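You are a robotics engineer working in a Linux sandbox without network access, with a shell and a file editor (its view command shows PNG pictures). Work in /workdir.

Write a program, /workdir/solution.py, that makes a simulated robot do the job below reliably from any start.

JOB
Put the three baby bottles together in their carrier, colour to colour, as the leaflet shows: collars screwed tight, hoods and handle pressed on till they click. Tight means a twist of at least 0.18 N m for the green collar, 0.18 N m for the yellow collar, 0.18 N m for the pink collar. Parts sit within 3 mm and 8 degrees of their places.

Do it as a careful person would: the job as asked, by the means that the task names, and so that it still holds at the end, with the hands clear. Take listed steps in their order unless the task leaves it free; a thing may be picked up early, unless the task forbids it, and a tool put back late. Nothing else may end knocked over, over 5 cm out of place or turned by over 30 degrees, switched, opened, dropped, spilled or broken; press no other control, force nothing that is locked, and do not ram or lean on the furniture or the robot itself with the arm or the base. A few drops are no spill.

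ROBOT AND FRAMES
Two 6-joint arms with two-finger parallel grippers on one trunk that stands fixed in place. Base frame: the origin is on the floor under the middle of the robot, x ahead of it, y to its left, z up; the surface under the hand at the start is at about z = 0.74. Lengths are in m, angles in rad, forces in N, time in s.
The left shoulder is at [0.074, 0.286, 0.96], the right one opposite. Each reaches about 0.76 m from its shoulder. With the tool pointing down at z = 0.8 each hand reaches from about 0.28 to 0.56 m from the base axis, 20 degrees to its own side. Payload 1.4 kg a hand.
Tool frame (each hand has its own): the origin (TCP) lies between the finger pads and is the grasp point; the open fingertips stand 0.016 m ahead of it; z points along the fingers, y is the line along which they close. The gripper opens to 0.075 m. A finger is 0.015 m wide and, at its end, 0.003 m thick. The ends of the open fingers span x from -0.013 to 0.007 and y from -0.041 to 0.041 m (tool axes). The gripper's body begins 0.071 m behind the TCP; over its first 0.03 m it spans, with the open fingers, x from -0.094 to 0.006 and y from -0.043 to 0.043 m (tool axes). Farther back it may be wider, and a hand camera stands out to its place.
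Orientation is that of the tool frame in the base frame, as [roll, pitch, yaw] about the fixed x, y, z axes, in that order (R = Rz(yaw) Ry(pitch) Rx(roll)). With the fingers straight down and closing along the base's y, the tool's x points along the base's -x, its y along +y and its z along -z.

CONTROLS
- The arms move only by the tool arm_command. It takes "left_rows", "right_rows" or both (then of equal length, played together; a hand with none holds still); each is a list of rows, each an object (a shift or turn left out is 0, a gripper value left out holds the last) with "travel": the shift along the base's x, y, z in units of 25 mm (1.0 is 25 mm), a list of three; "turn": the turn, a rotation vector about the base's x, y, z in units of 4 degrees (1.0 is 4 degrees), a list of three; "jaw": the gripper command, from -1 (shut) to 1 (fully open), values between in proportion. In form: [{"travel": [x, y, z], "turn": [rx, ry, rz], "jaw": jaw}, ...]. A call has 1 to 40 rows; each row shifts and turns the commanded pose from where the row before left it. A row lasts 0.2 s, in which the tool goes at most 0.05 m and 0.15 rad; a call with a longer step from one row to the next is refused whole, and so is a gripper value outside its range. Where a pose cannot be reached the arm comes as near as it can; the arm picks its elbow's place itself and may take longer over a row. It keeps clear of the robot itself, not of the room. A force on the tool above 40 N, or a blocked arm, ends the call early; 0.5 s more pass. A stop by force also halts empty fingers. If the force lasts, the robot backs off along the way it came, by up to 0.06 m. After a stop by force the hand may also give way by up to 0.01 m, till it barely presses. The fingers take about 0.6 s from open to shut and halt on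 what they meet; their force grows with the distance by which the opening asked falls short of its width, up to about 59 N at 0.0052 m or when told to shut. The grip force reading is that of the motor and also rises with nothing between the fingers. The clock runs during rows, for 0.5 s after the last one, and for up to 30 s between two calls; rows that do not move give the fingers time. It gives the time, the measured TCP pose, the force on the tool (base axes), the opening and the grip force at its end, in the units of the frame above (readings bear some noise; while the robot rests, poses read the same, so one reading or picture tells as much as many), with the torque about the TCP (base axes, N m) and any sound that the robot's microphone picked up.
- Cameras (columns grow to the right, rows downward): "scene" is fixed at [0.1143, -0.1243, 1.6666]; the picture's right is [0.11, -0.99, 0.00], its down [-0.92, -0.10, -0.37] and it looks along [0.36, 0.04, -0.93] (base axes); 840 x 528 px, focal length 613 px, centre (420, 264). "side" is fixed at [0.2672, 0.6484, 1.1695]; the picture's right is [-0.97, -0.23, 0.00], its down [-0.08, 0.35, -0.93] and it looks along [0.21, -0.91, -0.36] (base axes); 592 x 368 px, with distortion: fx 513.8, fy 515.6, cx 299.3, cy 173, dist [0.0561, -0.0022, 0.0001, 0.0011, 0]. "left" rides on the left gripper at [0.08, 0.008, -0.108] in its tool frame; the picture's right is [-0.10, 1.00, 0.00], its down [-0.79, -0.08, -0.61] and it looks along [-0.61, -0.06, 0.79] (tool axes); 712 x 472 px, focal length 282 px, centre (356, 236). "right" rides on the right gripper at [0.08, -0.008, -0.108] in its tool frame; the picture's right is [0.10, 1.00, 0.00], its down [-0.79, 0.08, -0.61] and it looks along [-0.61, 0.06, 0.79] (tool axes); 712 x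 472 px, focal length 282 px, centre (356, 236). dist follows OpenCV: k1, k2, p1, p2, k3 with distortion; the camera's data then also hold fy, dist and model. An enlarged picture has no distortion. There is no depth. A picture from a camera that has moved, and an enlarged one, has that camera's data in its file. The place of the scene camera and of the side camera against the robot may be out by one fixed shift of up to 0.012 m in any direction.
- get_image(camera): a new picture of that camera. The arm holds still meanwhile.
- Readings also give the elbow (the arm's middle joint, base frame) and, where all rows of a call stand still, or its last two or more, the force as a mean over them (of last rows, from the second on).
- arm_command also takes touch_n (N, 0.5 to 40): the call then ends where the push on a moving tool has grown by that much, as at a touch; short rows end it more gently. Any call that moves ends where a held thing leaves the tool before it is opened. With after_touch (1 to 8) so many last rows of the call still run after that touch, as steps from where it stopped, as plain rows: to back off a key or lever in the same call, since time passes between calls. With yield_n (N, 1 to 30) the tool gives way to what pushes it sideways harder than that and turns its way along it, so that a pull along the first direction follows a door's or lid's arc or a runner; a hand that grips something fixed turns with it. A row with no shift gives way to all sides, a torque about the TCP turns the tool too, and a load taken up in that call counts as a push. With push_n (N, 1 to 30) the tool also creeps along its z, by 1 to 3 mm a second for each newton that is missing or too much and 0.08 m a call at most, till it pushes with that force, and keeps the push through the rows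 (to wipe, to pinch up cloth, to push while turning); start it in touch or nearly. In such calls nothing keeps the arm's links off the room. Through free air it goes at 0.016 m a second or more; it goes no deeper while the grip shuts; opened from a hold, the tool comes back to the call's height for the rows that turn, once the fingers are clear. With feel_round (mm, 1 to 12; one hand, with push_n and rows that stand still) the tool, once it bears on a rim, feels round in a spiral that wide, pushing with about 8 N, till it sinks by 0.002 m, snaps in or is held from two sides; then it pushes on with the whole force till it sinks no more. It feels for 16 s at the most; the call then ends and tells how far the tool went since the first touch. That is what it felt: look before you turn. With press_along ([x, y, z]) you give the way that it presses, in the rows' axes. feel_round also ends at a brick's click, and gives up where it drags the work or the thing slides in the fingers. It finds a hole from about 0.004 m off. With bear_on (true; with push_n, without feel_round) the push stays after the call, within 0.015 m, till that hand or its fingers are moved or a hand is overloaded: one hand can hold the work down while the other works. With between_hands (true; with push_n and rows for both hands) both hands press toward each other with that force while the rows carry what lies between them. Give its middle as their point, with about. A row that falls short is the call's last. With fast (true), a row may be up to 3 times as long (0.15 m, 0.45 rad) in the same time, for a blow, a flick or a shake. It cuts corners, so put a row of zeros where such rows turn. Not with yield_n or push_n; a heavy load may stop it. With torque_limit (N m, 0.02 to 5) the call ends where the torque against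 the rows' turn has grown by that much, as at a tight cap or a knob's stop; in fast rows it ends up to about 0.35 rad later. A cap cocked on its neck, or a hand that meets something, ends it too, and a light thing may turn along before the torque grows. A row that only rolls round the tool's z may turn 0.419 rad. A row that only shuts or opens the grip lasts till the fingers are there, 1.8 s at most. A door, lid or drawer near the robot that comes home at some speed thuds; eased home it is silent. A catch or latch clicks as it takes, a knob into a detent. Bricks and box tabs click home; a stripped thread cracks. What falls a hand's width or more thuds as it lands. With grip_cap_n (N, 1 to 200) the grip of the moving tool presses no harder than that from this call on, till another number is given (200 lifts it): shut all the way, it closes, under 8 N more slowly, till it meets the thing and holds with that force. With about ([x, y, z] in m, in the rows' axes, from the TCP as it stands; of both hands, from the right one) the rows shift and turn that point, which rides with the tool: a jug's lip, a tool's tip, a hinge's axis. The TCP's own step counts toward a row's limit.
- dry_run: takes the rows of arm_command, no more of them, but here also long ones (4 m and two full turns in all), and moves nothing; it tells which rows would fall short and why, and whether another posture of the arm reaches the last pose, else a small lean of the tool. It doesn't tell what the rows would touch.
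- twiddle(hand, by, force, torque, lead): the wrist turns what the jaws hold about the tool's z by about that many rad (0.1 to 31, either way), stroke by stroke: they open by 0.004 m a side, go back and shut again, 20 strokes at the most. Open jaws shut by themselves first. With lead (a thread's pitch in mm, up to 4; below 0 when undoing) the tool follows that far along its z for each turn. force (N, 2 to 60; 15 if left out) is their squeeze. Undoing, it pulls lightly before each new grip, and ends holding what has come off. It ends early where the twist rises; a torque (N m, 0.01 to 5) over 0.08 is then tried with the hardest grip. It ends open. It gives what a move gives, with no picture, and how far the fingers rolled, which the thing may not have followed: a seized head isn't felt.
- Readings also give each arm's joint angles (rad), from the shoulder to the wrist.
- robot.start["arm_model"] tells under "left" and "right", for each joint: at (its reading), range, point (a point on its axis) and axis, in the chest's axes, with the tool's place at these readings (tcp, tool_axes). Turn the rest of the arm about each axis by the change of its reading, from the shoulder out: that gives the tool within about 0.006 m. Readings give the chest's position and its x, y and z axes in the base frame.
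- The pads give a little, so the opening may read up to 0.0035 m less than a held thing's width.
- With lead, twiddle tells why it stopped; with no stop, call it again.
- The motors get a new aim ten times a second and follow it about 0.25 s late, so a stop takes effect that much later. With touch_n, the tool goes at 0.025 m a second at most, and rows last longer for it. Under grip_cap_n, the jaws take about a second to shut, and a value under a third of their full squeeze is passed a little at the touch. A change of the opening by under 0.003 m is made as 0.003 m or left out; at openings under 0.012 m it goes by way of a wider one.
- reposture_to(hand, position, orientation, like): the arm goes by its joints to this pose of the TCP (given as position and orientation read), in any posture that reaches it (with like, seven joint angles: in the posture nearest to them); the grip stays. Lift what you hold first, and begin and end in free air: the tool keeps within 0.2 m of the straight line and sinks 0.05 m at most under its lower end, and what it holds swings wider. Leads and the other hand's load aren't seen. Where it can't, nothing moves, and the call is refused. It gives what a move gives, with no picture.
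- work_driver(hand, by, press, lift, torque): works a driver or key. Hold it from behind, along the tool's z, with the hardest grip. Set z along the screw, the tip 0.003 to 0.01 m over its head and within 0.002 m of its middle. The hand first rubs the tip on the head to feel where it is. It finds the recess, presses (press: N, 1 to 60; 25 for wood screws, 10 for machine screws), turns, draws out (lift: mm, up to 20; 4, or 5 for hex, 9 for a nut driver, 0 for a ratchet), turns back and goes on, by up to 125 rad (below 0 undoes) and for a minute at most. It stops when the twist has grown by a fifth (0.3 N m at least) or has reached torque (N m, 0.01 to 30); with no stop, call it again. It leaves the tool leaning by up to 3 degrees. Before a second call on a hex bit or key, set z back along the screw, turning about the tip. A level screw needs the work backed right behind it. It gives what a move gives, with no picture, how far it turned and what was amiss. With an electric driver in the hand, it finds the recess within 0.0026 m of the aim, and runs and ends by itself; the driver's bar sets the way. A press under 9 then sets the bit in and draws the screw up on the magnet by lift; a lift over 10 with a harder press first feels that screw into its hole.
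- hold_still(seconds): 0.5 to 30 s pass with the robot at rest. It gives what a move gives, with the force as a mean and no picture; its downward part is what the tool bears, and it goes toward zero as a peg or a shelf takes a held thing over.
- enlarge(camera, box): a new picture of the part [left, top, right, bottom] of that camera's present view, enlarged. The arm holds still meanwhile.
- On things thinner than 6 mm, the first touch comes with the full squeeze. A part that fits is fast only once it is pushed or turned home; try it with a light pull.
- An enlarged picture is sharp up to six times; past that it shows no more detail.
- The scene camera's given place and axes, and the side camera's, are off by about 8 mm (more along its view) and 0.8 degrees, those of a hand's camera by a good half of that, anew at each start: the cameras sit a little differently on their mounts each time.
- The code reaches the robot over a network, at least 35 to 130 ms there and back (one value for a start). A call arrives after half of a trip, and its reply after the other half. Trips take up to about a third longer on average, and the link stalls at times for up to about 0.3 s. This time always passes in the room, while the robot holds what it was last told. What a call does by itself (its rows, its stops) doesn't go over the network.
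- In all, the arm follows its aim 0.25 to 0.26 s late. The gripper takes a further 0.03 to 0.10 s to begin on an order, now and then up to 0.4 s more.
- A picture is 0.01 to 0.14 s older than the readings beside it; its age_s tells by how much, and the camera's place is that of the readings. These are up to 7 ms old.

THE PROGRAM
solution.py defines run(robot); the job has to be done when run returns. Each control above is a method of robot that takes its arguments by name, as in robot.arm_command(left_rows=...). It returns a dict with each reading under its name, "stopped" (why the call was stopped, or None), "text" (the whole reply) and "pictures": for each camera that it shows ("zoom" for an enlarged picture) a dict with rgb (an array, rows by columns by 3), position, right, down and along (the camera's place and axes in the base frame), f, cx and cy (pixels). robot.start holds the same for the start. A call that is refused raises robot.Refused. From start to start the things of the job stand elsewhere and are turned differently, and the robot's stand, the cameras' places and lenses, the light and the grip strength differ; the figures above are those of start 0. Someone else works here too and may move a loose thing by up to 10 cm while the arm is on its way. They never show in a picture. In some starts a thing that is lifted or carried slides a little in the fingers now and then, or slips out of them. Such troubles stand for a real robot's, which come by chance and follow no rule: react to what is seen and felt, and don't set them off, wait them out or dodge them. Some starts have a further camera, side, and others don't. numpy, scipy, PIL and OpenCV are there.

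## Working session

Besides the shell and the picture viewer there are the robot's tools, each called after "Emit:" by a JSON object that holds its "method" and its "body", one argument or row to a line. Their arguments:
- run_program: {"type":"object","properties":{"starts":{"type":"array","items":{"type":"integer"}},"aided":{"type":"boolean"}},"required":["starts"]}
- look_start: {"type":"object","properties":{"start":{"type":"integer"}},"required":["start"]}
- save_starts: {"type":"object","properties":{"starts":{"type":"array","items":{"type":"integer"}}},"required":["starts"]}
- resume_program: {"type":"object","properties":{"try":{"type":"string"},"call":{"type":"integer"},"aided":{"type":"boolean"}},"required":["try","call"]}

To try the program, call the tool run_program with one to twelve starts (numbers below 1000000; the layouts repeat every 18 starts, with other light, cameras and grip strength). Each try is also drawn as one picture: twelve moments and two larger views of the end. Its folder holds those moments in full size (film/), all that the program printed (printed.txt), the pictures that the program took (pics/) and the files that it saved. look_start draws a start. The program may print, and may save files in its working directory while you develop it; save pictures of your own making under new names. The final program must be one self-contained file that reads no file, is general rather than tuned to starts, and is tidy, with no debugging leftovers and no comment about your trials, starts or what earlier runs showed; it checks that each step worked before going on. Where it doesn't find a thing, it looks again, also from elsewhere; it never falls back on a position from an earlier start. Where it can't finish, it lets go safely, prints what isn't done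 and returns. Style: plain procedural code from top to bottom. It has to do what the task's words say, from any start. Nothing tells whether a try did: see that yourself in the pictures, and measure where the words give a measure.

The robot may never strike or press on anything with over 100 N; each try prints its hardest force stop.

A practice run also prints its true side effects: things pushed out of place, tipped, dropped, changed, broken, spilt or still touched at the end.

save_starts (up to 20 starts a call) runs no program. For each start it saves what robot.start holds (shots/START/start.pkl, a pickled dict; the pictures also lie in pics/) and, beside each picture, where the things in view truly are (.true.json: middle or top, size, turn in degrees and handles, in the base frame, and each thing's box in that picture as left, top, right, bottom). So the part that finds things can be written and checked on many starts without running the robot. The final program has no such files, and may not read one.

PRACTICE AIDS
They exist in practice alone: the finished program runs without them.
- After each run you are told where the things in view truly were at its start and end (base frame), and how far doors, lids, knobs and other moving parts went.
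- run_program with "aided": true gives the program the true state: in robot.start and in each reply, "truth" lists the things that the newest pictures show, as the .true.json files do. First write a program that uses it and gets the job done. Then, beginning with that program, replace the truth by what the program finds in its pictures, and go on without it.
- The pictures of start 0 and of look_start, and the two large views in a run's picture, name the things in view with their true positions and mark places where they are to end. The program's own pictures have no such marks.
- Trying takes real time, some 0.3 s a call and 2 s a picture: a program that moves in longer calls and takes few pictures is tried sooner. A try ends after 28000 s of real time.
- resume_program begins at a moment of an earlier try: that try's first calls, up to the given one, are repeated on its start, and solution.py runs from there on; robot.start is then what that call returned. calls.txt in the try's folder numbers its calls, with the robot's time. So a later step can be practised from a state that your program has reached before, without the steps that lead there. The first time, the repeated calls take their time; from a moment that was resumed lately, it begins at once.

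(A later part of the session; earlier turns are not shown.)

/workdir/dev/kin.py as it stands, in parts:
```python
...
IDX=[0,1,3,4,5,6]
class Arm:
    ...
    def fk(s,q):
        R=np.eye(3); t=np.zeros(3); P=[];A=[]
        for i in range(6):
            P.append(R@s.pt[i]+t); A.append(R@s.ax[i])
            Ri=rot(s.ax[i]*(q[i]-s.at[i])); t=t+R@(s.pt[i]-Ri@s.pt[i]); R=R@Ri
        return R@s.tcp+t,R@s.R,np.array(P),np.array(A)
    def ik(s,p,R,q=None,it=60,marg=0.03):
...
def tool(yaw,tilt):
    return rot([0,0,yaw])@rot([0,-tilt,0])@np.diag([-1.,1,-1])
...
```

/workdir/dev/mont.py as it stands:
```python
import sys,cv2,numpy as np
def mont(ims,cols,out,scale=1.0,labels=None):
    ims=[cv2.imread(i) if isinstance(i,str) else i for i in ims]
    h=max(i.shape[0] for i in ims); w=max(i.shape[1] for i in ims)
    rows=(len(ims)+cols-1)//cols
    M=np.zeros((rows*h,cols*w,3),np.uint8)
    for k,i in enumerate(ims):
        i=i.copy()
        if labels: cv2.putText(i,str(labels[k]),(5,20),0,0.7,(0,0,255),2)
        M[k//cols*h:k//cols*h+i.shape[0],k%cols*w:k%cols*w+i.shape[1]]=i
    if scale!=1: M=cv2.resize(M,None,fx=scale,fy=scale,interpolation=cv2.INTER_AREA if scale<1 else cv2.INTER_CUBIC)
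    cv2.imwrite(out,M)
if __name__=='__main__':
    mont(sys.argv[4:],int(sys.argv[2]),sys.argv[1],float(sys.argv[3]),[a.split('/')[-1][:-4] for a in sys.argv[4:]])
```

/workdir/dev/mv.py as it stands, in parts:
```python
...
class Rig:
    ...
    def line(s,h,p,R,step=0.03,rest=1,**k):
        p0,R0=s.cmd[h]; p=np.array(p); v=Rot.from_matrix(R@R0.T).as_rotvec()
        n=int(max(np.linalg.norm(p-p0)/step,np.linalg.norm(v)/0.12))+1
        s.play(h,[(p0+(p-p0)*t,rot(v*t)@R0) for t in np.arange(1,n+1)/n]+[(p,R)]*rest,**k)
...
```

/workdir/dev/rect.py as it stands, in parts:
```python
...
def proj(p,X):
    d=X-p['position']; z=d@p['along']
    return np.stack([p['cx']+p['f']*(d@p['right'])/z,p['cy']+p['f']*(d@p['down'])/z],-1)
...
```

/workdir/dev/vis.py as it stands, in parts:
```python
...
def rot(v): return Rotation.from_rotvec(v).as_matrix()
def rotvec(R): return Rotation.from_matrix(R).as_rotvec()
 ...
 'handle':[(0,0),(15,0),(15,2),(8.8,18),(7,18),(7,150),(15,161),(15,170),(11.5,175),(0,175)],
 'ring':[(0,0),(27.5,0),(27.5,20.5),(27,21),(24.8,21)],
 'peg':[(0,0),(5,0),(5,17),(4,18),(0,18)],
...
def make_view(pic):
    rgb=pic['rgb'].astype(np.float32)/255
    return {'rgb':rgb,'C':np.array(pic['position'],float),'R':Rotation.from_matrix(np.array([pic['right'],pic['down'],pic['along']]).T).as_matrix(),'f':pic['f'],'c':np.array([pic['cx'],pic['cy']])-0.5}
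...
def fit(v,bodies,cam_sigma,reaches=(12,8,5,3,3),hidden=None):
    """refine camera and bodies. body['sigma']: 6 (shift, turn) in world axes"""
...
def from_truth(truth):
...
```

View /workdir/view/a.png

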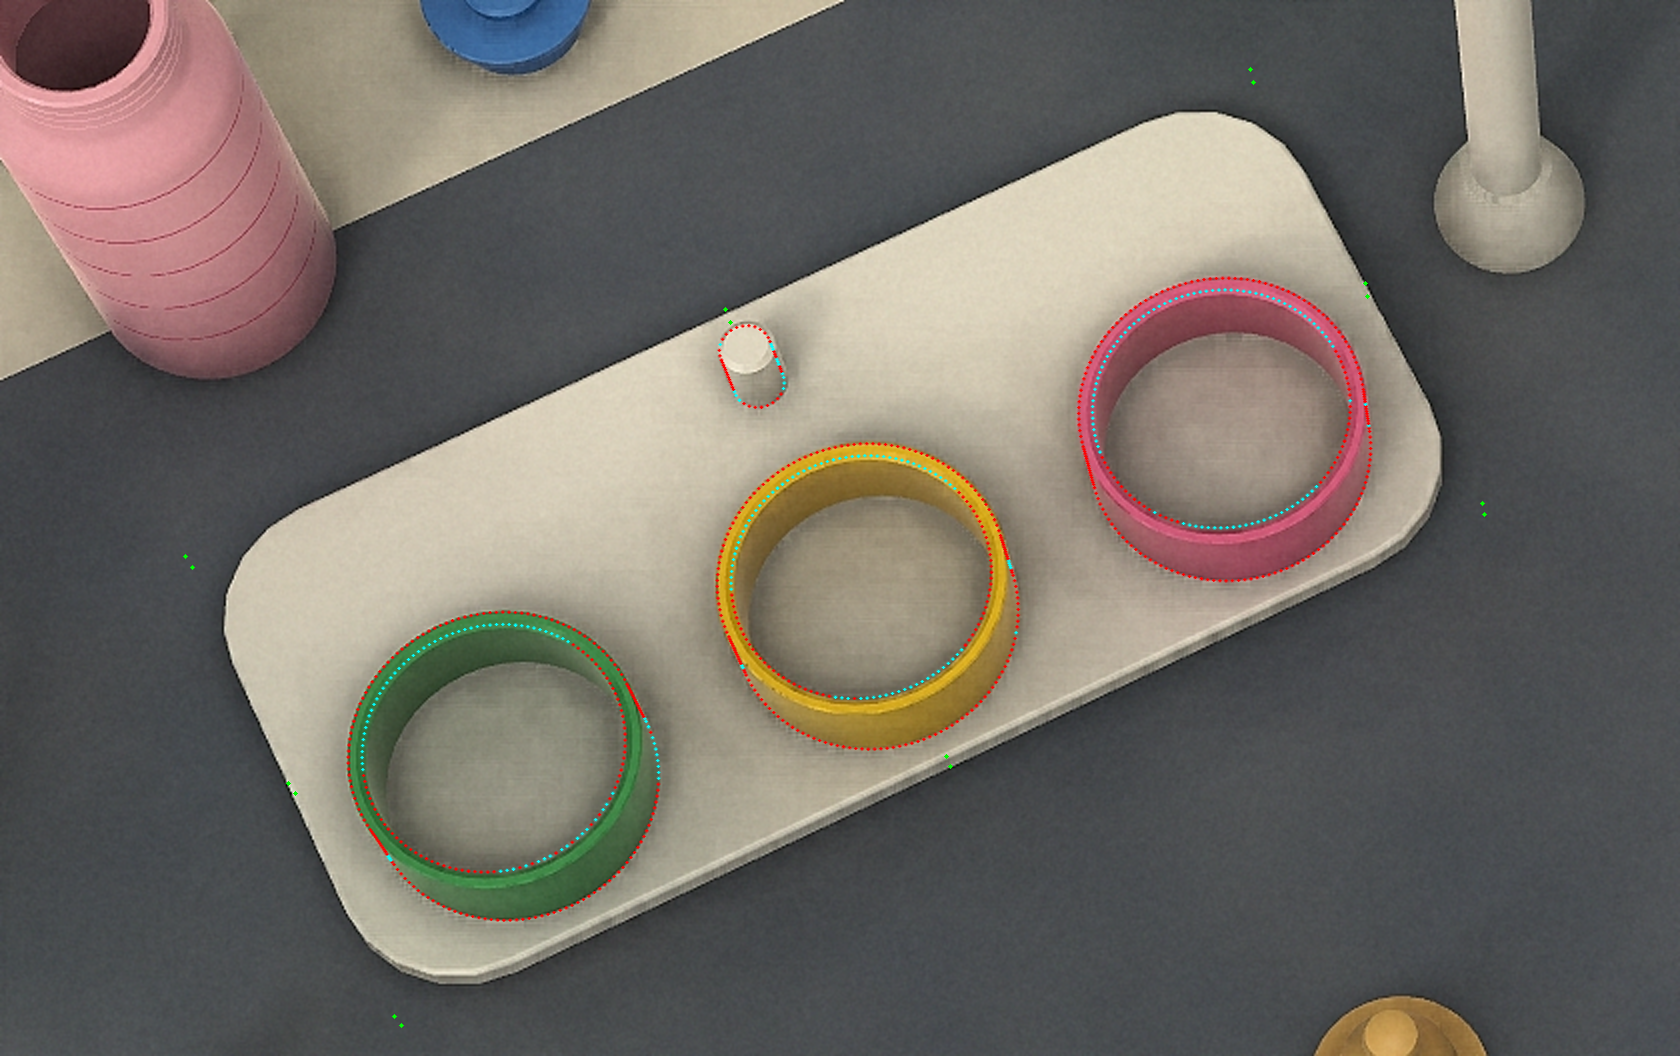

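```bash
cd /workdir; sed -i "s/RING_X,RING_Y,PLATE,PEG_Y=.*/RING_X,RING_Y,PLATE,PEG_Y=0.076,-0.0198,0.006,0.0352/; s/(27.5,20.5),(27,21),(24.8,21)/(27.5,20.5),(27,21),(24.6,21)/" dev/vis.py
cat > dev/an3.py <<'E'
import sys,time,pickle; sys.path.insert(0,'/workdir/dev')
from vis import *
from kin import Arm,IDX
np.set_printoptions(precision=1,suppress=True,linewidth=200,formatter={'float':lambda x:f'{x:6.1f}'})
pics,log,st=pickle.load(open(sys.argv[1],'rb'))
out=[];prev={}
for k in range(len(pics)):
    h,p,l,tr=pics[k]; r=l[2]
    v=make_view(p); B=from_truth(st['truth'])
    for b in B: b['sigma']=np.array([.0003,.0003,0,0,0,0.003 if b['kind']=='carrier' else 0])
    C0,R0=v['C'],v['R']
    pt=np.array(r[h+'_position']);Rt=Rotation.from_euler('xyz',r[h+'_orientation']).as_matrix()
    if h in prev: v['R']=rot(Rt@prev[h])@v['R']
    cov=fit(v,B,[.01]*3+[.05]*3,(22,16,12,8,6,4,3))
    dR=v['R']@R0.T; w=rotvec(dR); tcp=v['C']+dR@(pt-C0)
    g=sum(b['good'] for b in B); s=sum(b['seen'] for b in B)
    if g>.55*s: prev[h]=w@Rt
    print(f'{k:2d}',h[0],'q',np.degrees(np.array(r[h+'_joint angles'])[IDX]).round().astype(int),'w tool',np.degrees(w@Rt),'dTCP',(tcp-pt)*1e3,'tool',(tcp-pt)@Rt*1e3,g,s,np.sqrt(np.diag(cov)[:3]).max().round(4))
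    out.append((h,r,C0,R0,v['C'],v['R'],g,s,cov[:6,:6],l[1]))
pickle.dump((out,{k:v for k,v in st.items() if k!='pictures'}),open(sys.argv[1][:-4]+'_err.pkl','wb'))
E
python3 dev/an3.py runs/005_start2/d.pkl;  python3 dev/an3.py runs/005_start17/d.pkl
```

```text
 0 r q [11  8 91 81 90 -1] w tool [   0.4   -2.4   -1.6] dTCP [   1.0   -0.5    1.2] tool [  -0.9   -0.7   -1.2] 649 981 0.001
 1 r q [34 28 70 81 90  1] w tool [   0.6   -2.2   -1.5] dTCP [   0.5    2.8   -0.3] tool [  -1.9    2.1    0.3] 752 1027 0.0009
 2 r q [ 39  27  75  79  90 -35] w tool [   1.7   -1.3   -1.4] dTCP [   1.4    4.8   -0.4] tool [  -5.0   -0.0    0.4] 752 1017 0.0008
 3 r q [31 27 74 80 90 35] w tool [  -0.7   -2.2   -2.0] dTCP [  -2.1    3.8   -0.2] tool [   2.4    3.6    0.2] 844 1165 0.0007
 4 r q [51 21 86 58 90  0] w tool [   0.8   -1.9   -1.7] dTCP [  -0.6    3.6   -0.1] tool [  -2.3    2.7    0.7] 715 894 0.0009
 5 r q [33 34 61 64 90  0] w tool [   0.4   -1.9   -2.1] dTCP [  -0.7    3.4    2.7] tool [  -2.1    3.2   -2.1] 822 936 0.0008
 6 r q [33 17 98 25 90  0] w tool [   0.2   -1.7   -2.1] dTCP [  -0.6    1.9    5.0] tool [  -3.6    1.9   -3.5] 830 956 0.0007
 7 r q [ 27  21  91  35  66 -33] w tool [   1.1   -1.1   -2.7] dTCP [   0.6    2.6    3.9] tool [  -4.6    0.5   -1.3] 711 812 0.0009
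 8 r q [ 39  21  92  34 115  33] w tool [  -0.6   -1.8   -1.2] dTCP [  -3.5    2.0    4.1] tool [   0.0    1.9   -5.4] 692 800 0.0011
 9 r q [32 43 58 38 90  1] w tool [   0.2   -2.1   -2.1] dTCP [  -3.2    1.8    3.3] tool [  -0.8    3.2   -3.7] 411 493 0.0014
10 r q [32 32 82 12 90  0] w tool [   0.2   -1.4   -2.4] dTCP [  -3.7    2.4    6.7] tool [  -4.3    4.0   -5.5] 238 267 0.003
11 r q [ 37  39  70  27 116  24] w tool [  -0.8   -1.5   -1.5] dTCP [  -2.2   -0.0    4.7] tool [  -2.2    0.0   -4.7] 322 375 0.0017
12 r q [ 26  38  70  27  64 -24] w tool [   0.8   -0.7   -3.0] dTCP [  -0.6    3.2    6.2] tool [  -6.4    2.1   -2.0] 472 557 0.0015
13 r q [12 29 76 41 90  0] w tool [   0.1   -1.6   -2.1] dTCP [  -0.4    2.2    5.8] tool [  -3.3    2.2   -4.8] 617 712 0.0011
14 r q [ 16   1 112  36  90   0] w tool [   0.4   -2.2   -1.7] dTCP [  -1.3   -0.3    4.6] tool [  -1.2    0.0   -4.6] 833 975 0.0007
15 r q [35 27 73 80 90  0] w tool [   0.8   -2.2   -1.6] dTCP [   0.4    2.5   -0.7] tool [  -1.8    1.8    0.7] 731 1037 0.0009
16 r q [35 36 65 39 90  0] w tool [   0.5   -1.6   -1.9] dTCP [  -0.5    1.1    4.0] tool [  -2.7    1.2   -2.9] 479 564 0.0011
17 r q [32 36 65 38 90  0] w tool [   0.3   -1.8   -2.2] dTCP [  -3.2    2.9    3.7] tool [  -1.5    4.2   -3.6] 404 500 0.0017
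18 r q [33 37 66 38 90  0] w tool [   0.6   -1.5   -2.0] dTCP [   0.0    1.3    4.5] tool [  -3.4    1.1   -3.0] 521 601 0.0011
19 r q [33 37 65 39 90  0] w tool [   0.5   -1.5   -2.0] dTCP [  -0.3    1.2    3.5] tool [  -2.5    1.2   -2.4] 480 568 0.0012
20 r q [33 37 67 38 90  0] w tool [   0.5   -1.4   -2.1] dTCP [   0.1    1.8    4.0] tool [  -3.3    1.5   -2.5] 569 664 0.0009
21 r q [33 37 64 39 90  0] w tool [   0.5   -1.8   -2.0] dTCP [  -1.9    1.0    2.9] tool [  -1.1    1.8   -2.9] 421 510 0.0017
22 r q [33 37 65 43 90  0] w tool [   0.4   -1.5   -2.1] dTCP [   0.5    2.1    3.7] tool [  -3.4    1.5   -2.1] 590 683 0.0009
23 r q [33 37 65 37 90  0] w tool [   0.4   -1.9   -2.0] dTCP [  -1.9   -0.0    3.3] tool [  -1.0    1.0   -3.6] 395 479 0.0016
24 r q [33 36 65 39 94  0] w tool [   0.3   -1.9   -1.9] dTCP [  -2.1    1.1    3.4] tool [  -1.3    1.8   -3.5] 419 524 0.0015
25 r q [33 37 65 39 88  0] w tool [   0.5   -1.8   -2.1] dTCP [  -1.2    1.2    3.2] tool [  -1.8    1.7   -2.6] 462 549 0.0012
26 r q [33 37 65 38 90  4] w tool [   0.3   -1.8   -2.1] dTCP [  -1.8    1.7    3.2] tool [  -1.4    2.5   -2.8] 439 508 0.0016
27 r q [33 36 65 38 90 -2] w tool [   0.4   -1.4   -2.1] dTCP [  -1.2    2.7    3.8] tool [  -2.9    2.9   -2.6] 461 554 0.0012
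28 l q [11  8 92 81 90  0] w tool [  -0.1    2.0    1.3] dTCP [  -1.6    4.4   -0.1] tool [   2.4    4.0    0.2] 666 939 0.0009
29 l q [34 28 71 80 90  0] w tool [  -0.5    2.1    1.3] dTCP [   2.5    7.9   -1.2] tool [   2.4    8.0    1.1] 742 1116 0.0007
30 l q [30 27 74 80 90 35] w tool [  -1.6    1.4    1.6] dTCP [  -1.8    5.0   -1.5] tool [   1.4    5.1    1.6] 818 1103 0.0007
31 l q [ 39  27  74  80  90 -36] w tool [   0.8    2.5    1.3] dTCP [   4.2    8.0   -1.6] tool [   6.6    6.2    1.6] 894 1096 0.0006
32 l q [51 21 86 59 89 -1] w tool [  -0.9    2.9    1.5] dTCP [   3.5   10.0   -6.1] tool [   6.9    9.0    4.4] 739 974 0.0008
33 l q [33 34 61 63 90  0] w tool [  -0.5    2.5    1.9] dTCP [  -0.7    5.8   -4.6] tool [   5.2    4.5    3.0] 899 1026 0.0007
34 l q [33 18 98 25 90  0] w tool [  -0.3    2.7    2.1] dTCP [  -0.1    6.4   -8.9] tool [   8.4    5.2    4.7] 934 1062 0.0006
35 l q [ 39  21  92  34 114  33] w tool [  -1.5    1.6    2.7] dTCP [   0.6    7.9   -7.1] tool [   3.9    7.9    5.9] 699 803 0.001
36 l q [ 27  21  92  34  66 -33] w tool [   0.9    2.6    0.9] dTCP [   1.3    4.7   -7.4] tool [   7.8    2.9    3.1] 708 809 0.0008
37 l q [31 43 58 38 89  0] w tool [  -0.4    2.9    1.8] dTCP [   2.0    7.4   -8.6] tool [   7.3    7.4    5.1] 504 598 0.001
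38 l q [31 32 82 12 90  0] w tool [  -0.4    3.0    1.9] dTCP [   2.2    5.1  -11.8] tool [  10.0    5.5    6.4] 295 361 0.0013
39 l q [ 26  39  69  27  63 -25] w tool [   0.8    2.9    0.8] dTCP [   2.7    3.1   -9.7] tool [   8.4    3.8    5.1] 421 484 0.001
40 l q [ 37  39  69  27 116  24] w tool [  -1.5    2.0    2.9] dTCP [   2.3    5.9   -9.9] tool [   6.3    6.1    7.9] 313 394 0.0016
41 l q [12 30 75 41 90  1] w tool [  -0.2    2.7    1.5] dTCP [  -1.4    2.4   -6.1] tool [   4.9    2.1    4.0] 655 754 0.001
42 l q [ 16   2 112  37  90   0] w tool [  -0.2    2.5    1.5] dTCP [  -0.4    5.1   -6.1] tool [   4.6    4.8    4.4] 985 1130 0.0005
43 l q [34 27 73 79 90  0] w tool [  -0.6    2.1    1.4] dTCP [   2.6    8.3   -0.8] tool [   2.5    8.3    0.8] 745 1118 0.0006
 0 r q [11  8 92 81 90 -1] w tool [   0.3   -1.4   -1.4] dTCP [   0.6    3.3   -3.2] tool [  -1.3    3.1    3.1] 598 965 0.0014
 1 r q [34 27 72 80 90  0] w tool [   0.7   -1.2   -1.4] dTCP [   0.3    5.1   -4.1] tool [  -3.1    4.0    4.2] 796 1154 0.001
 2 r q [ 38  27  74  80  90 -35] w tool [   1.0   -0.6   -1.4] dTCP [  -2.3    3.5   -4.1] tool [  -2.8    3.1    4.1] 835 1159 0.0009
 3 r q [31 27 75 79 90 35] w tool [  -0.1   -1.1   -1.8] dTCP [   1.4    4.9   -3.3] tool [  -1.1    5.0    3.2] 796 1142 0.001
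 4 r q [48 21 85 62 91  6] w tool [   0.9   -0.8   -1.4] dTCP [   0.8    4.3   -3.9] tool [  -2.5    2.6    4.6] 832 1036 0.0009
 5 r q [44 22 81 62 91  5] w tool [   0.6   -0.9   -1.9] dTCP [  -1.6    5.7   -3.0] tool [  -1.5    5.4    3.5] 811 1032 0.0008
 6 r q [ 45   8 111  29  94   5] w tool [   0.6   -0.8   -1.8] dTCP [  -0.2    4.5   -2.0] tool [  -1.1    3.7    3.1] 800 994 0.0008
 7 r q [ 40   8 109  33  73 -30] w tool [   0.8   -0.3   -2.0] dTCP [  -2.0    5.9   -1.0] tool [  -3.7    3.6    3.7] 465 592 0.0013
 8 r q [ 50  12 103  40 114  40] w tool [   0.2   -0.9   -1.6] dTCP [   2.2    4.2   -1.7] tool [  -1.2    4.0    2.8] 1006 1224 0.0006
 9 r q [ 46  18  96  36 106  21] w tool [   0.4   -0.8   -1.9] dTCP [   0.4    5.4   -1.2] tool [  -1.3    5.0    2.1] 857 1065 0.0007
10 r q [ 47   9 111  15 109  20] w tool [   0.3   -0.7   -2.0] dTCP [   1.5    4.2   -0.4] tool [  -1.5    3.4    2.4] 723 906 0.0008
11 r q [ 51  18  98  34 125  47] w tool [   0.2   -0.8   -1.6] dTCP [   3.2    3.8   -0.7] tool [  -1.5    4.0    2.5] 905 1096 0.0006
12 r q [ 39  11 111  15  79 -10] w tool [   0.7   -0.2   -2.2] dTCP [  -2.0    6.4   -0.1] tool [  -2.7    5.4    2.9] 586 758 0.001
13 r q [ 19  -1 113  39  97  11] w tool [  -0.0   -1.0   -1.8] dTCP [   1.3    5.6   -0.6] tool [  -1.4    5.4    1.4] 923 1113 0.0008
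14 r q [ 32 -27 134  50 100  20] w tool [   0.1   -1.1   -1.5] dTCP [   1.9    4.8   -1.5] tool [  -1.8    4.4    2.5] 644 949 0.0012
15 r q [ 54   6 104  76  93  25] w tool [   0.3   -1.4   -1.3] dTCP [   1.1    5.6   -4.8] tool [  -4.0    4.7    4.1] 457 971 0.0016
16 r q [ 50  12  98  36 104  18] w tool [   0.7   -0.8   -1.8] dTCP [   1.9    3.7   -1.5] tool [  -1.9    2.5    3.1] 747 922 0.0009
17 r q [ 47  12 100  36 103  18] w tool [   0.3   -0.8   -2.1] dTCP [  -0.8    6.4   -1.9] tool [  -0.6    6.1    2.7] 781 959 0.0009
18 r q [ 48  14 100  35 102  18] w tool [   0.4   -0.9   -1.9] dTCP [   0.9    4.4   -1.4] tool [  -1.5    3.6    2.6] 793 973 0.0008
19 r q [ 48  12  99  36 103  18] w tool [   0.4   -0.8   -1.8] dTCP [   0.8    4.6   -2.1] tool [  -1.1    3.8    3.2] 765 939 0.0009
20 r q [ 48  12 101  36 103  18] w tool [   0.5   -0.9   -1.8] dTCP [   0.6    4.7   -1.8] tool [  -1.2    3.9    2.9] 803 983 0.0007
21 r q [ 48  12  99  36 103  18] w tool [   0.4   -0.8   -1.8] dTCP [   0.4    4.5   -1.8] tool [  -0.9    3.9    2.8] 760 939 0.0009
22 r q [ 48  12  99  39 102  18] w tool [   0.5   -0.9   -1.8] dTCP [   0.9    4.5   -1.8] tool [  -1.4    3.6    2.9] 841 1017 0.0008
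23 r q [ 48  12  99  34 102  18] w tool [   0.4   -0.6   -2.0] dTCP [  -0.0    6.1   -1.5] tool [  -1.3    5.5    2.8] 755 942 0.0009
24 r q [ 48  12  99  37 106  18] w tool [   0.3   -0.7   -1.8] dTCP [   0.6    5.3   -1.9] tool [  -1.3    4.7    2.9] 782 969 0.0008
25 r q [ 48  12  99  36 101  18] w tool [   0.5   -0.9   -1.8] dTCP [   0.5    4.8   -1.8] tool [  -1.2    4.0    3.1] 757 932 0.0009
26 r q [ 48  12  99  36 102  22] w tool [   0.3   -0.8   -2.0] dTCP [   0.2    5.6   -1.6] tool [  -1.0    5.0    2.8] 790 959 0.0009
27 r q [ 48  12  99  36 102  16] w tool [   0.4   -0.8   -1.9] dTCP [   0.2    5.6   -1.8] tool [  -1.3    4.9    2.9] 759 932 0.0009
28 l q [11  9 91 81 90  1] w tool [  -1.3    3.3    1.1] dTCP [  -7.1   -0.0   -0.2] tool [   6.9   -1.3    0.3] 626 941 0.0011
29 l q [34 27 72 80 90  1] w tool [  -1.6    3.5    0.7] dTCP [  -2.7   10.5   -1.3] tool [   8.0    7.2    1.2] 736 1067 0.0008
30 l q [30 27 75 79 90 35] w tool [  -3.5    2.3    1.2] dTCP [  -3.6    4.3   -2.5] tool [   3.1    4.5    2.6] 887 1158 0.0008
31 l q [ 38  27  74  80  90 -36] w tool [   1.0    3.8    0.8] dTCP [  -0.3   16.3   -1.3] tool [  15.8    4.2    1.5] 845 1158 0.0006
32 l q [51 22 86 59 90  0] w tool [  -1.5    4.3    1.3] dTCP [   0.8   17.9   -7.9] tool [  15.0   11.8    4.3] 849 1037 0.0007
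33 l q [33 35 60 64 90  0] w tool [  -1.2    4.0    1.4] dTCP [  -4.5    8.5   -9.2] tool [  11.1    4.6    5.6] 1033 1154 0.0007
34 l q [33 18 98 25 90  0] w tool [  -1.3    4.1    1.5] dTCP [  -3.0    7.2  -17.6] tool [  16.1    4.3    9.6] 1075 1172 0.0005
35 l q [ 38  21  92  35 114  33] w tool [  -3.2    2.2    3.0] dTCP [   0.6    7.8  -14.9] tool [   8.8    7.9   11.9] 912 1054 0.0006
36 l q [ 27  21  92  35  66 -33] w tool [  -3.0    2.9    5.3] dTCP [  -8.7    6.6    2.8] tool [   5.4   -5.5   -8.3] 129 861 0.0028
37 l q [31 42 59 38 89 -1] w tool [  -1.3    4.3    1.2] dTCP [  -1.0    9.2  -16.7] tool [  15.2    7.3    8.8] 639 727 0.0007
38 l q [31 32 82 12 89  0] w tool [  -1.2    4.6    1.3] dTCP [   1.1    7.8  -21.4] tool [  19.1    7.3   10.1] 479 540 0.001
39 l q [ 26  39  69  27  64 -24] w tool [   0.5    4.2   -0.5] dTCP [  -1.6    6.3  -18.9] tool [  18.6    1.5    7.3] 682 751 0.0008
40 l q [ 37  39  69  27 116  25] w tool [  -2.7    2.8    3.3] dTCP [   2.9    7.3  -19.4] tool [  13.2    7.5   14.4] 418 499 0.0008
41 l q [12 29 76 41 91  0] w tool [  -1.3    3.9    1.2] dTCP [  -5.7   -0.4  -14.4] tool [  12.6   -1.6    8.9] 744 849 0.0008
42 l q [ 16   2 112  37  90   0] w tool [  -1.2    3.8    1.0] dTCP [  -5.8    4.1  -12.3] tool [  11.8    2.3    7.5] 988 1143 0.0005
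43 l q [34 28 72 80 90  0] w tool [  -1.7    3.5    0.8] dTCP [  -2.6   11.0   -1.2] tool [   8.3    7.6    1.1] 733 1072 0.0008
```

```bash
cd /workdir; cat > dev/an5.py <<'E'
import sys,time,pickle; sys.path.insert(0,'/workdir/dev')
from vis import *
from kin import Arm,IDX
np.set_printoptions(precision=1,suppress=True,linewidth=220,formatter={'float':lambda x:f'{x:6.1f}'})
def grav(P,A,p):
    M=[(1.0,(P[1]+P[2])/2,2),(1.0,(P[2]+P[3])/2,3),(0.5,P[4],4),(0.4,P[5],5),(0.6,P[5]+A[5]*np.sign((p-P[5])@A[5])*0.04,6)]
    return np.array([sum(np.cross(c-P[j],[0,0,-9.8*m])@A[j] for m,c,n in M if j<n) for j in range(6)])
for f in sys.argv[1:]:
  out,st=pickle.load(open(f,'rb'))
  for h in('right','left'):
    a=Arm(st,h); Js=[];Y=[];Ws=[]
    for hh,r,C0,R0,C,R,g,s,cov,cmd in out:
        if hh!=h or g<.62*s: continue
        q=np.array(r[h+'_joint angles'])[IDX]; p,Rt,P,A=a.fk(q)
        Jq=np.r_[np.cross(A,C0-P).T,A.T]; gv=grav(P,A,p)
        qc,_=a.ik(cmd[0],cmd[1],q)
        Jb=np.block([[np.eye(3),np.cross(np.eye(3),C0-P[0]).T],[np.zeros((3,3)),np.eye(3)]])
        Jc=np.block([[Rt,np.zeros((3,3))],[np.zeros((3,3)),Rt]])
        Js.append(np.c_[Jq,Jc,Jq*gv,Jb,Jq*np.tanh((qc-q)/.004)]); Y.append(np.r_[C-C0,rotvec(R@R0.T)]); Ws.append(np.linalg.inv(cov+np.diag([.0003]*3+[.0005]*3)**2))
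    for name,sg in (('off+cam',[.03]*6+[.005]*3+[.008]*3+[1e-7]*18),('+sag',[.03]*6+[.005]*3+[.008]*3+[.02]*6+[1e-7]*12),('+base',[.03]*6+[.005]*3+[.008]*3+[.02]*6+[.005]*6+[1e-7]*6),('+back',[.03]*6+[.005]*3+[.008]*3+[.02]*6+[1e-7]*6+[.005]*6)):
        H=np.diag(1/np.array(sg)**2)+sum(J.T@W@J for J,W in zip(Js,Ws)); x=np.linalg.solve(H,sum(J.T@W@y for J,W,y in zip(Js,Ws,Y)))
        E=np.array([y-J@x for J,y in zip(Js,Y)])
        print(h,name,'chi',np.mean([e@W@e/6 for e,W in zip(E,Ws)]).round(2),'rms',E.std(0)*1e3,'\n    off',x[:6]*1e3,'cam',x[6:12]*1e3,'sag',x[12:18]*1e3,'x',(x[18:24]+x[24:])*1e3)
E
python3 dev/an5.py runs/005_start*/d_err.pkl; grep -c STOP runs/005_start17/printed.txt; python3 -c "
import pickle
pics,log,st=pickle.load(open('runs/005_start17/d.pkl','rb'))
print(log[5][2]['text'], log[5][2]['stopped'])"
```

```text
right off+cam chi 5.93 rms [   0.7    1.2    1.0    3.9    2.6    3.5] 
    off [  -2.0    5.4   -1.9   -8.1    1.0  -30.4] cam [   1.1    5.8    1.4    5.7   -9.7   -3.6] sag [   0.0    0.0    0.0    0.0   -0.0   -0.0] x [  -0.0    0.0    0.0   -0.0   -0.0    0.0]
right +sag chi 5.23 rms [   0.5    1.0    0.6    3.2    1.4    3.6] 
    off [  -0.4  -12.1   12.8   -8.5    2.0  -28.6] cam [   1.5    5.8    5.1    6.2   -8.1   -4.3] sag [   0.0    1.2   -3.3   12.4    3.1   -0.0] x [  -0.0    0.0    0.0   -0.0   -0.0    0.0]
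right +base chi 2.86 rms [   0.5    0.7    0.7    1.4    1.9    2.6] 
    off [   1.1  -20.0   54.6  -24.2   -4.7  -22.7] cam [   0.0    3.4    4.7    3.7   -3.7   -2.7] sag [   0.0    1.4   -5.0   10.3    6.8    0.0] x [   3.0    3.1    1.5   -3.4  -17.2    0.0]
right +back chi 3.28 rms [   0.7    1.0    0.6    2.9    1.9    2.3] 
    off [  -2.9  -24.1  -13.0  -12.6    2.0  -27.3] cam [  -0.4    6.3    5.1    7.0   -4.9   -4.5] sag [   0.0    1.9    3.5    7.2   -0.2    0.0] x [  -3.9   -0.5   -0.1   -0.7   -1.0    1.5]
left off+cam chi 34.61 rms [   1.6    3.4    2.4    3.4    5.9    4.7] 
    off [  -4.3   49.5  -50.9   72.7   29.9  -21.0] cam [   4.2   -2.2    0.3    5.6   -3.9    2.6] sag [   0.0   -0.0    0.0    0.0   -0.0    0.0] x [  -0.0   -0.0    0.0   -0.0    0.0   -0.0]
left +sag chi 28.35 rms [   1.8    3.4    1.8    3.9    5.0    4.6] 
    off [  -2.6   74.4  -94.0   84.2   31.9  -20.0] cam [   6.7   -1.2    4.0    8.0   -2.7    1.9] sag [   0.0   -2.3    3.4    9.8  -16.0    0.0] x [  -0.0   -0.0    0.0   -0.0    0.0   -0.0]
left +base chi 4.86 rms [   0.5    1.0    0.8    1.9    2.1    3.0] 
    off [   1.9   -7.4   20.4   53.6   11.6  -12.4] cam [   7.3   -4.5    2.4   -3.8   -2.5    3.1] sag [   0.0    0.8    0.3    8.3   -6.6    0.0] x [  19.5   -1.6   -0.7    3.8  -14.5   -0.1]
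left +back chi 16.94 rms [   1.3    2.8    1.9    3.2    5.9    3.3] 
    off [  -0.8   63.8  -93.0   77.9   31.3  -18.5] cam [   5.4   -1.0    3.3    6.1   -0.4    2.3] sag [   0.0   -1.6    5.0    7.3   23.1   -0.0] x [  -3.5    0.2    0.6   -2.5    4.5   -4.3]
right off+cam chi 7.16 rms [   1.4    1.7    2.0    4.5    4.4    3.9] 
    off [   3.9   -6.5   17.1  -35.6    1.4  -28.4] cam [   3.0    0.9   -3.8    4.5   -8.5   -1.4] sag [   0.0    0.0    0.0    0.0   -0.0    0.0] x [  -0.0   -0.0    0.0   -0.0   -0.0    0.0]
right +sag chi 5.25 rms [   1.1    1.5    1.3    3.7    2.8    4.1] 
    off [   4.1  -38.8   76.6  -47.3    1.3  -28.0] cam [   2.7    1.0   -0.7    5.4   -3.6   -2.0] sag [   0.0    2.2   -9.2   14.0   -5.2    0.0] x [  -0.0   -0.0    0.0   -0.0   -0.0   -0.0]
right +base chi 2.91 rms [   1.0    0.9    1.0    2.5    2.7    2.9] 
    off [   2.0  -18.5   31.0  -42.1   -0.9  -26.4] cam [   1.3   -2.1    0.5   -0.4   -0.2   -0.3] sag [   0.0    1.4   -2.8    9.8   -0.1    0.0] x [  -3.9    1.8    0.7   -6.1  -13.1    0.1]
right +back chi 3.45 rms [   1.0    1.6    1.3    3.5    2.7    3.4] 
    off [   3.7  -36.6   81.2  -44.0    0.9  -27.8] cam [   2.6    1.2   -0.5    5.8   -6.4   -3.0] sag [   0.0    2.1  -10.6   15.5   11.3    0.0] x [  -3.2   -0.7   -0.2   -0.1   -1.3    0.6]
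left off+cam chi 18.42 rms [   1.3    1.8    1.5    4.7    4.7    4.0] 
    off [  -1.5   26.6  -21.0   33.0   17.9  -28.0] cam [  -0.5    2.6   -1.8   11.1    5.0    1.8] sag [   0.0   -0.0    0.0    0.0   -0.0   -0.0] x [  -0.0   -0.0    0.0    0.0    0.0   -0.0]
left +sag chi 15.25 rms [   1.1    1.6    1.1    4.4    2.5    3.8] 
    off [  -1.0   32.0  -35.0   38.0   18.3  -28.1] cam [   1.3    2.8    2.1   11.5    8.2    1.2] sag [   0.0   -0.7   -0.3   12.2  -11.9   -0.0] x [  -0.0   -0.0    0.0   -0.0   -0.0   -0.0]
left +base chi 3.14 rms [   0.8    0.9    0.4    1.8    1.8    2.7] 
    off [   1.4    4.4    4.5   24.0    0.5  -22.3] cam [   1.7    2.1    2.0    4.7    6.6    0.5] sag [   0.0    0.5    1.7    8.2   -1.4   -0.0] x [  10.5   -0.7    0.8    4.3  -20.2   -0.0]
left +back chi 9.31 rms [   0.8    1.5    1.2    4.1    2.4    2.9] 
    off [  -0.5   30.2  -31.2   37.2   17.8  -27.1] cam [   0.8    2.5    1.3   10.9    6.9    2.4] sag [   0.0   -0.4   -0.7   11.5    9.7   -0.0] x [  -4.9   -0.6    0.4   -1.0    0.2   -2.1]
0
t: 13.7
left_position: [0.3095, 0.1198, 0.9573]
left_orientation: [3.128, -0.007, 3.129]
left_ft_force: [-1.5, 1.7, -0.7]
left_moment: [-0.12, -0.09, -0.03]
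left_width: 0.0747
left_gripper_force: 0.0
left_joint angles: [0.557, 0.293, 0.0, 1.58, 1.283, 1.58, 0.543]
left_elbow: [0.142, 0.2489, 1.213]
right_position: [0.3128, -0.0194, 0.9555]
right_orientation: [3.135, 0.227, -2.414]
right_ft_force: [3.9, -1.3, 2.2]
right_moment: [0.28, 0.11, -0.11]
right_width: 0.0747
right_gripper_force: 0.0
right_joint angles: [0.833, 0.365, 0.0, 1.475, 1.077, 1.588, 0.103]
right_elbow: [0.1371, -0.2159, 1.207]
right hand out of reach, approached as far as the arm can: row 9 (row 9: the arm would meet the other arm; short by 0.013 m and 0.122 rad)
right joints allow a turn about the tool's z of: [1.92, 0.0]
chest position: [-0.0, -0.0, 0.96]
chest axes: [[1.0, 0.0, 0.0], [0.0, 1.0, 0.0], [0.0, 0.0, 1.0]] None
```

```bash
cd /workdir; python3 -c "
import json,glob,numpy as np
for s in range(18):
    T={}
    for f in glob.glob(f'shots/{s}/pics/*.true.json'):
        for t in json.load(open(f))['things']:
            T[(t['name'],tuple(t['centre']))]=t
    o=[];P=[]
    for (n,c),t in T.items():
        if 'carrier' in n:
            a=np.radians(t['yaw']);R=np.array([[np.cos(a),-np.sin(a)],[np.sin(a),np.cos(a)]])
            rings=[np.array(c[:2])+R@[x*.076,-.0198] for x in(-1,0,1)]+[np.array(c[:2])+R@[0,.035]]
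            rs=' '.join(f'{np.hypot(r[0]-.06,r[1]-.3):.2f}/{np.hypot(r[0]-.06,r[1]+.3):.2f}' for r in rings)
        else:
            r=np.hypot(c[0]-.06,abs(c[1])-.3); P.append(c[:2])
            if r>.6: o.append(f'{n.split()[-1]} {r:.3f}')
    P=np.array(P);D=np.linalg.norm(P[:,None]-P,axis=2)+np.eye(len(P))
    print(s,rs,'|',o,D.min().round(3))
"
cat > solution.py <<'E'
import sys; sys.path.insert(0,'/workdir/dev')
from mv import *
from rect import proj
def run(robot):
    g=Rig(robot); out={}
    def z(name,cam,X,w):
        p=robot.start['pictures'][cam]; X=np.array(X); u=proj(p,X); h=w*p['f']/np.linalg.norm(X-p['position'])
        out[name]=(robot.enlarge(camera=cam,box=[u[0]-1.6*h,u[1]-h,u[0]+1.6*h,u[1]+h])['pictures']['zoom'],g.log[-1][2])
    h='left'; p=g.cmd[h][0]; g.line(h,[.33,.25,1.0],g.cmd[h][1])
    g.line(h,[.33,.10,.93],tool(np.radians(-12),0)); z('side','side',[.33,.10,.99],.09)
    g.line(h,[.33,.10,.93],tool(np.radians(-102),0)); z('back','side',[.33,.10,.99],.09)
    g.line(h,[.33,.10,.93],tool(np.radians(-102),0),jaw=-1,rest=4); z('back shut','side',[.33,.10,.99],.09)
    g.line(h,[.33,.10,.93],tool(np.radians(-12),0)); z('side shut','side',[.33,.10,.95],.05)
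    g.line(h,[.42,.10,1.0],tool(np.radians(-12),1.2))
    for j in (1,.5,0,-.5,-1):
        g.line(h,*g.cmd[h],jaw=j,rest=4)
        out['jaw',j]=(robot.get_image(camera=h)['pictures'][h],g.log[-1][2])
        out['zoom',j]=(robot.enlarge(camera=h,box=[236,170,476,330])['pictures']['zoom'],g.log[-1][2])
    pickle.dump(out,open('z.pkl','wb'))
E
```

```text
0 0.57/0.54 0.61/0.50 0.66/0.48 0.65/0.55 | ['bottle 0.625', 'teat 0.600'] 0.077
1 0.59/0.58 0.62/0.54 0.66/0.50 0.67/0.59 | ['bottle 0.624'] 0.068
2 0.55/0.63 0.59/0.58 0.63/0.55 0.64/0.63 | ['insert 0.720', 'bottle 0.669', 'hood 0.633'] 0.073
3 0.57/0.69 0.60/0.64 0.63/0.61 0.65/0.69 | ['bottle 0.672', 'hood 0.712'] 0.066
4 0.46/0.55 0.51/0.50 0.55/0.46 0.55/0.54 | ['collar 0.600'] 0.064
5 0.42/0.64 0.45/0.58 0.48/0.53 0.50/0.63 | [] 0.069
6 0.64/0.59 0.68/0.56 0.73/0.54 0.72/0.61 | ['bottle 0.619', 'hood 0.629'] 0.073
7 0.49/0.51 0.54/0.47 0.59/0.44 0.58/0.52 | [] 0.069
8 0.51/0.59 0.55/0.54 0.59/0.50 0.59/0.59 | ['hood 0.622'] 0.072
9 0.56/0.60 0.60/0.56 0.65/0.53 0.65/0.61 | ['bottle 0.653', 'insert 0.694', 'hood 0.612'] 0.076
10 0.55/0.62 0.59/0.58 0.64/0.55 0.64/0.63 | ['bottle 0.699', 'hood 0.665'] 0.075
11 0.49/0.62 0.52/0.57 0.56/0.53 0.57/0.61 | ['hood 0.631'] 0.062
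12 0.47/0.65 0.50/0.60 0.53/0.55 0.55/0.64 | ['hood 0.654'] 0.073
13 0.63/0.61 0.59/0.65 0.56/0.69 0.54/0.60 | [] 0.069
14 0.44/0.58 0.48/0.53 0.52/0.48 0.52/0.57 | [] 0.069
15 0.60/0.54 0.64/0.50 0.69/0.48 0.69/0.55 | ['bottle 0.656', 'collar 0.604', 'hood 0.668'] 0.06
16 0.48/0.53 0.52/0.49 0.58/0.45 0.57/0.53 | [] 0.066
17 0.58/0.60 0.62/0.56 0.66/0.53 0.66/0.61 | ['bottle 0.673', 'insert 0.624'] 0.072
```

Emit:
{"method": "run_program", "body": {
  "starts": [9]
}}

```text
start 9: the program ran to its end; ended at 28 s after 25 calls; force stops 0; side effects: none; picture: runs/006_start9/film.png
truly, at the start (base frame, m): bottle carrier middle [0.577, -0.041, 0.753], turned -89.0 degrees; green baby bottle middle [0.679, -0.091, 0.796], turned 72.0 degrees; vent insert middle [0.691, 0.011, 0.749], turned 72.0 degrees; bottle teat middle [0.471, 0.056, 0.758], turned -146.0 degrees; yellow baby bottle middle [0.348, -0.131, 0.796], turned -104.0 degrees; vent insert middle [0.552, -0.213, 0.749], turned 67.0 degrees; bottle teat middle [0.569, 0.118, 0.758], turned 165.0 degrees; pink baby bottle middle [0.406, 0.171, 0.796], turned 63.0 degrees; vent insert middle [0.326, -0.25, 0.749], turned -136.0 degrees; bottle teat middle [0.384, 0.081, 0.758], turned -65.0 degrees; green collar middle [0.474, -0.117, 0.749], turned -145.0 degrees; green hood middle [0.671, -0.258, 0.763], turned -82.0 degrees; yellow collar middle [0.319, 0.019, 0.749], turned 178.0 degrees; yellow hood middle [0.598, -0.289, 0.763], turned -96.0 degrees; pink collar middle [0.464, -0.02, 0.749], turned -180.0 degrees; pink hood middle [0.437, -0.239, 0.763], turned 92.0 degrees
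truly, at the end (base frame, m): bottle carrier middle [0.577, -0.041, 0.753], turned -89.0 degrees; green baby bottle middle [0.679, -0.091, 0.796], turned 72.0 degrees; vent insert middle [0.691, 0.011, 0.749], turned 72.0 degrees; bottle teat middle [0.471, 0.056, 0.758], turned -146.0 degrees; yellow baby bottle middle [0.348, -0.131, 0.796], turned -104.0 degrees; vent insert middle [0.552, -0.213, 0.749], turned 67.0 degrees; bottle teat middle [0.569, 0.118, 0.758], turned 165.0 degrees; pink baby bottle middle [0.406, 0.171, 0.796], turned 63.0 degrees; vent insert middle [0.326, -0.25, 0.749], turned -136.0 degrees; bottle teat middle [0.384, 0.081, 0.758], turned -65.0 degrees; green collar middle [0.474, -0.117, 0.749], turned -145.0 degrees; green hood middle [0.671, -0.258, 0.763], turned -82.0 degrees; yellow collar middle [0.319, 0.019, 0.749], turned 178.0 degrees; yellow hood middle [0.598, -0.289, 0.763], turned -96.0 degrees; pink collar middle [0.464, -0.02, 0.749], turned -180.0 degrees; pink hood middle [0.437, -0.239, 0.763], turned 92.0 degrees
```

```bash
cd /workdir; R=$(ls -td runs/* | head -1); python3 -c "
import pickle,sys;sys.path.insert(0,'dev')
from mont import *
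o=pickle.load(open('$R/z.pkl','rb'))
L=[np.clip(255*(p[0]['rgb'][:,:,::-1]/255)**.6,0,255).astype(np.uint8) for p in o.values()]
print([p[1]['left_width'] for p in o.values()])
mont(L[:4],2,'view/a.png',1.5,list(o))
mont([L[i] for i in(4,5,8,9,12,13)],2,'view/b.png',1)
"
```

```text
[0.075, 0.075, 0.0, 0.0, 0.075, 0.075, 0.056, 0.056, 0.038, 0.038, 0.019, 0.019, 0.0, 0.0]
```

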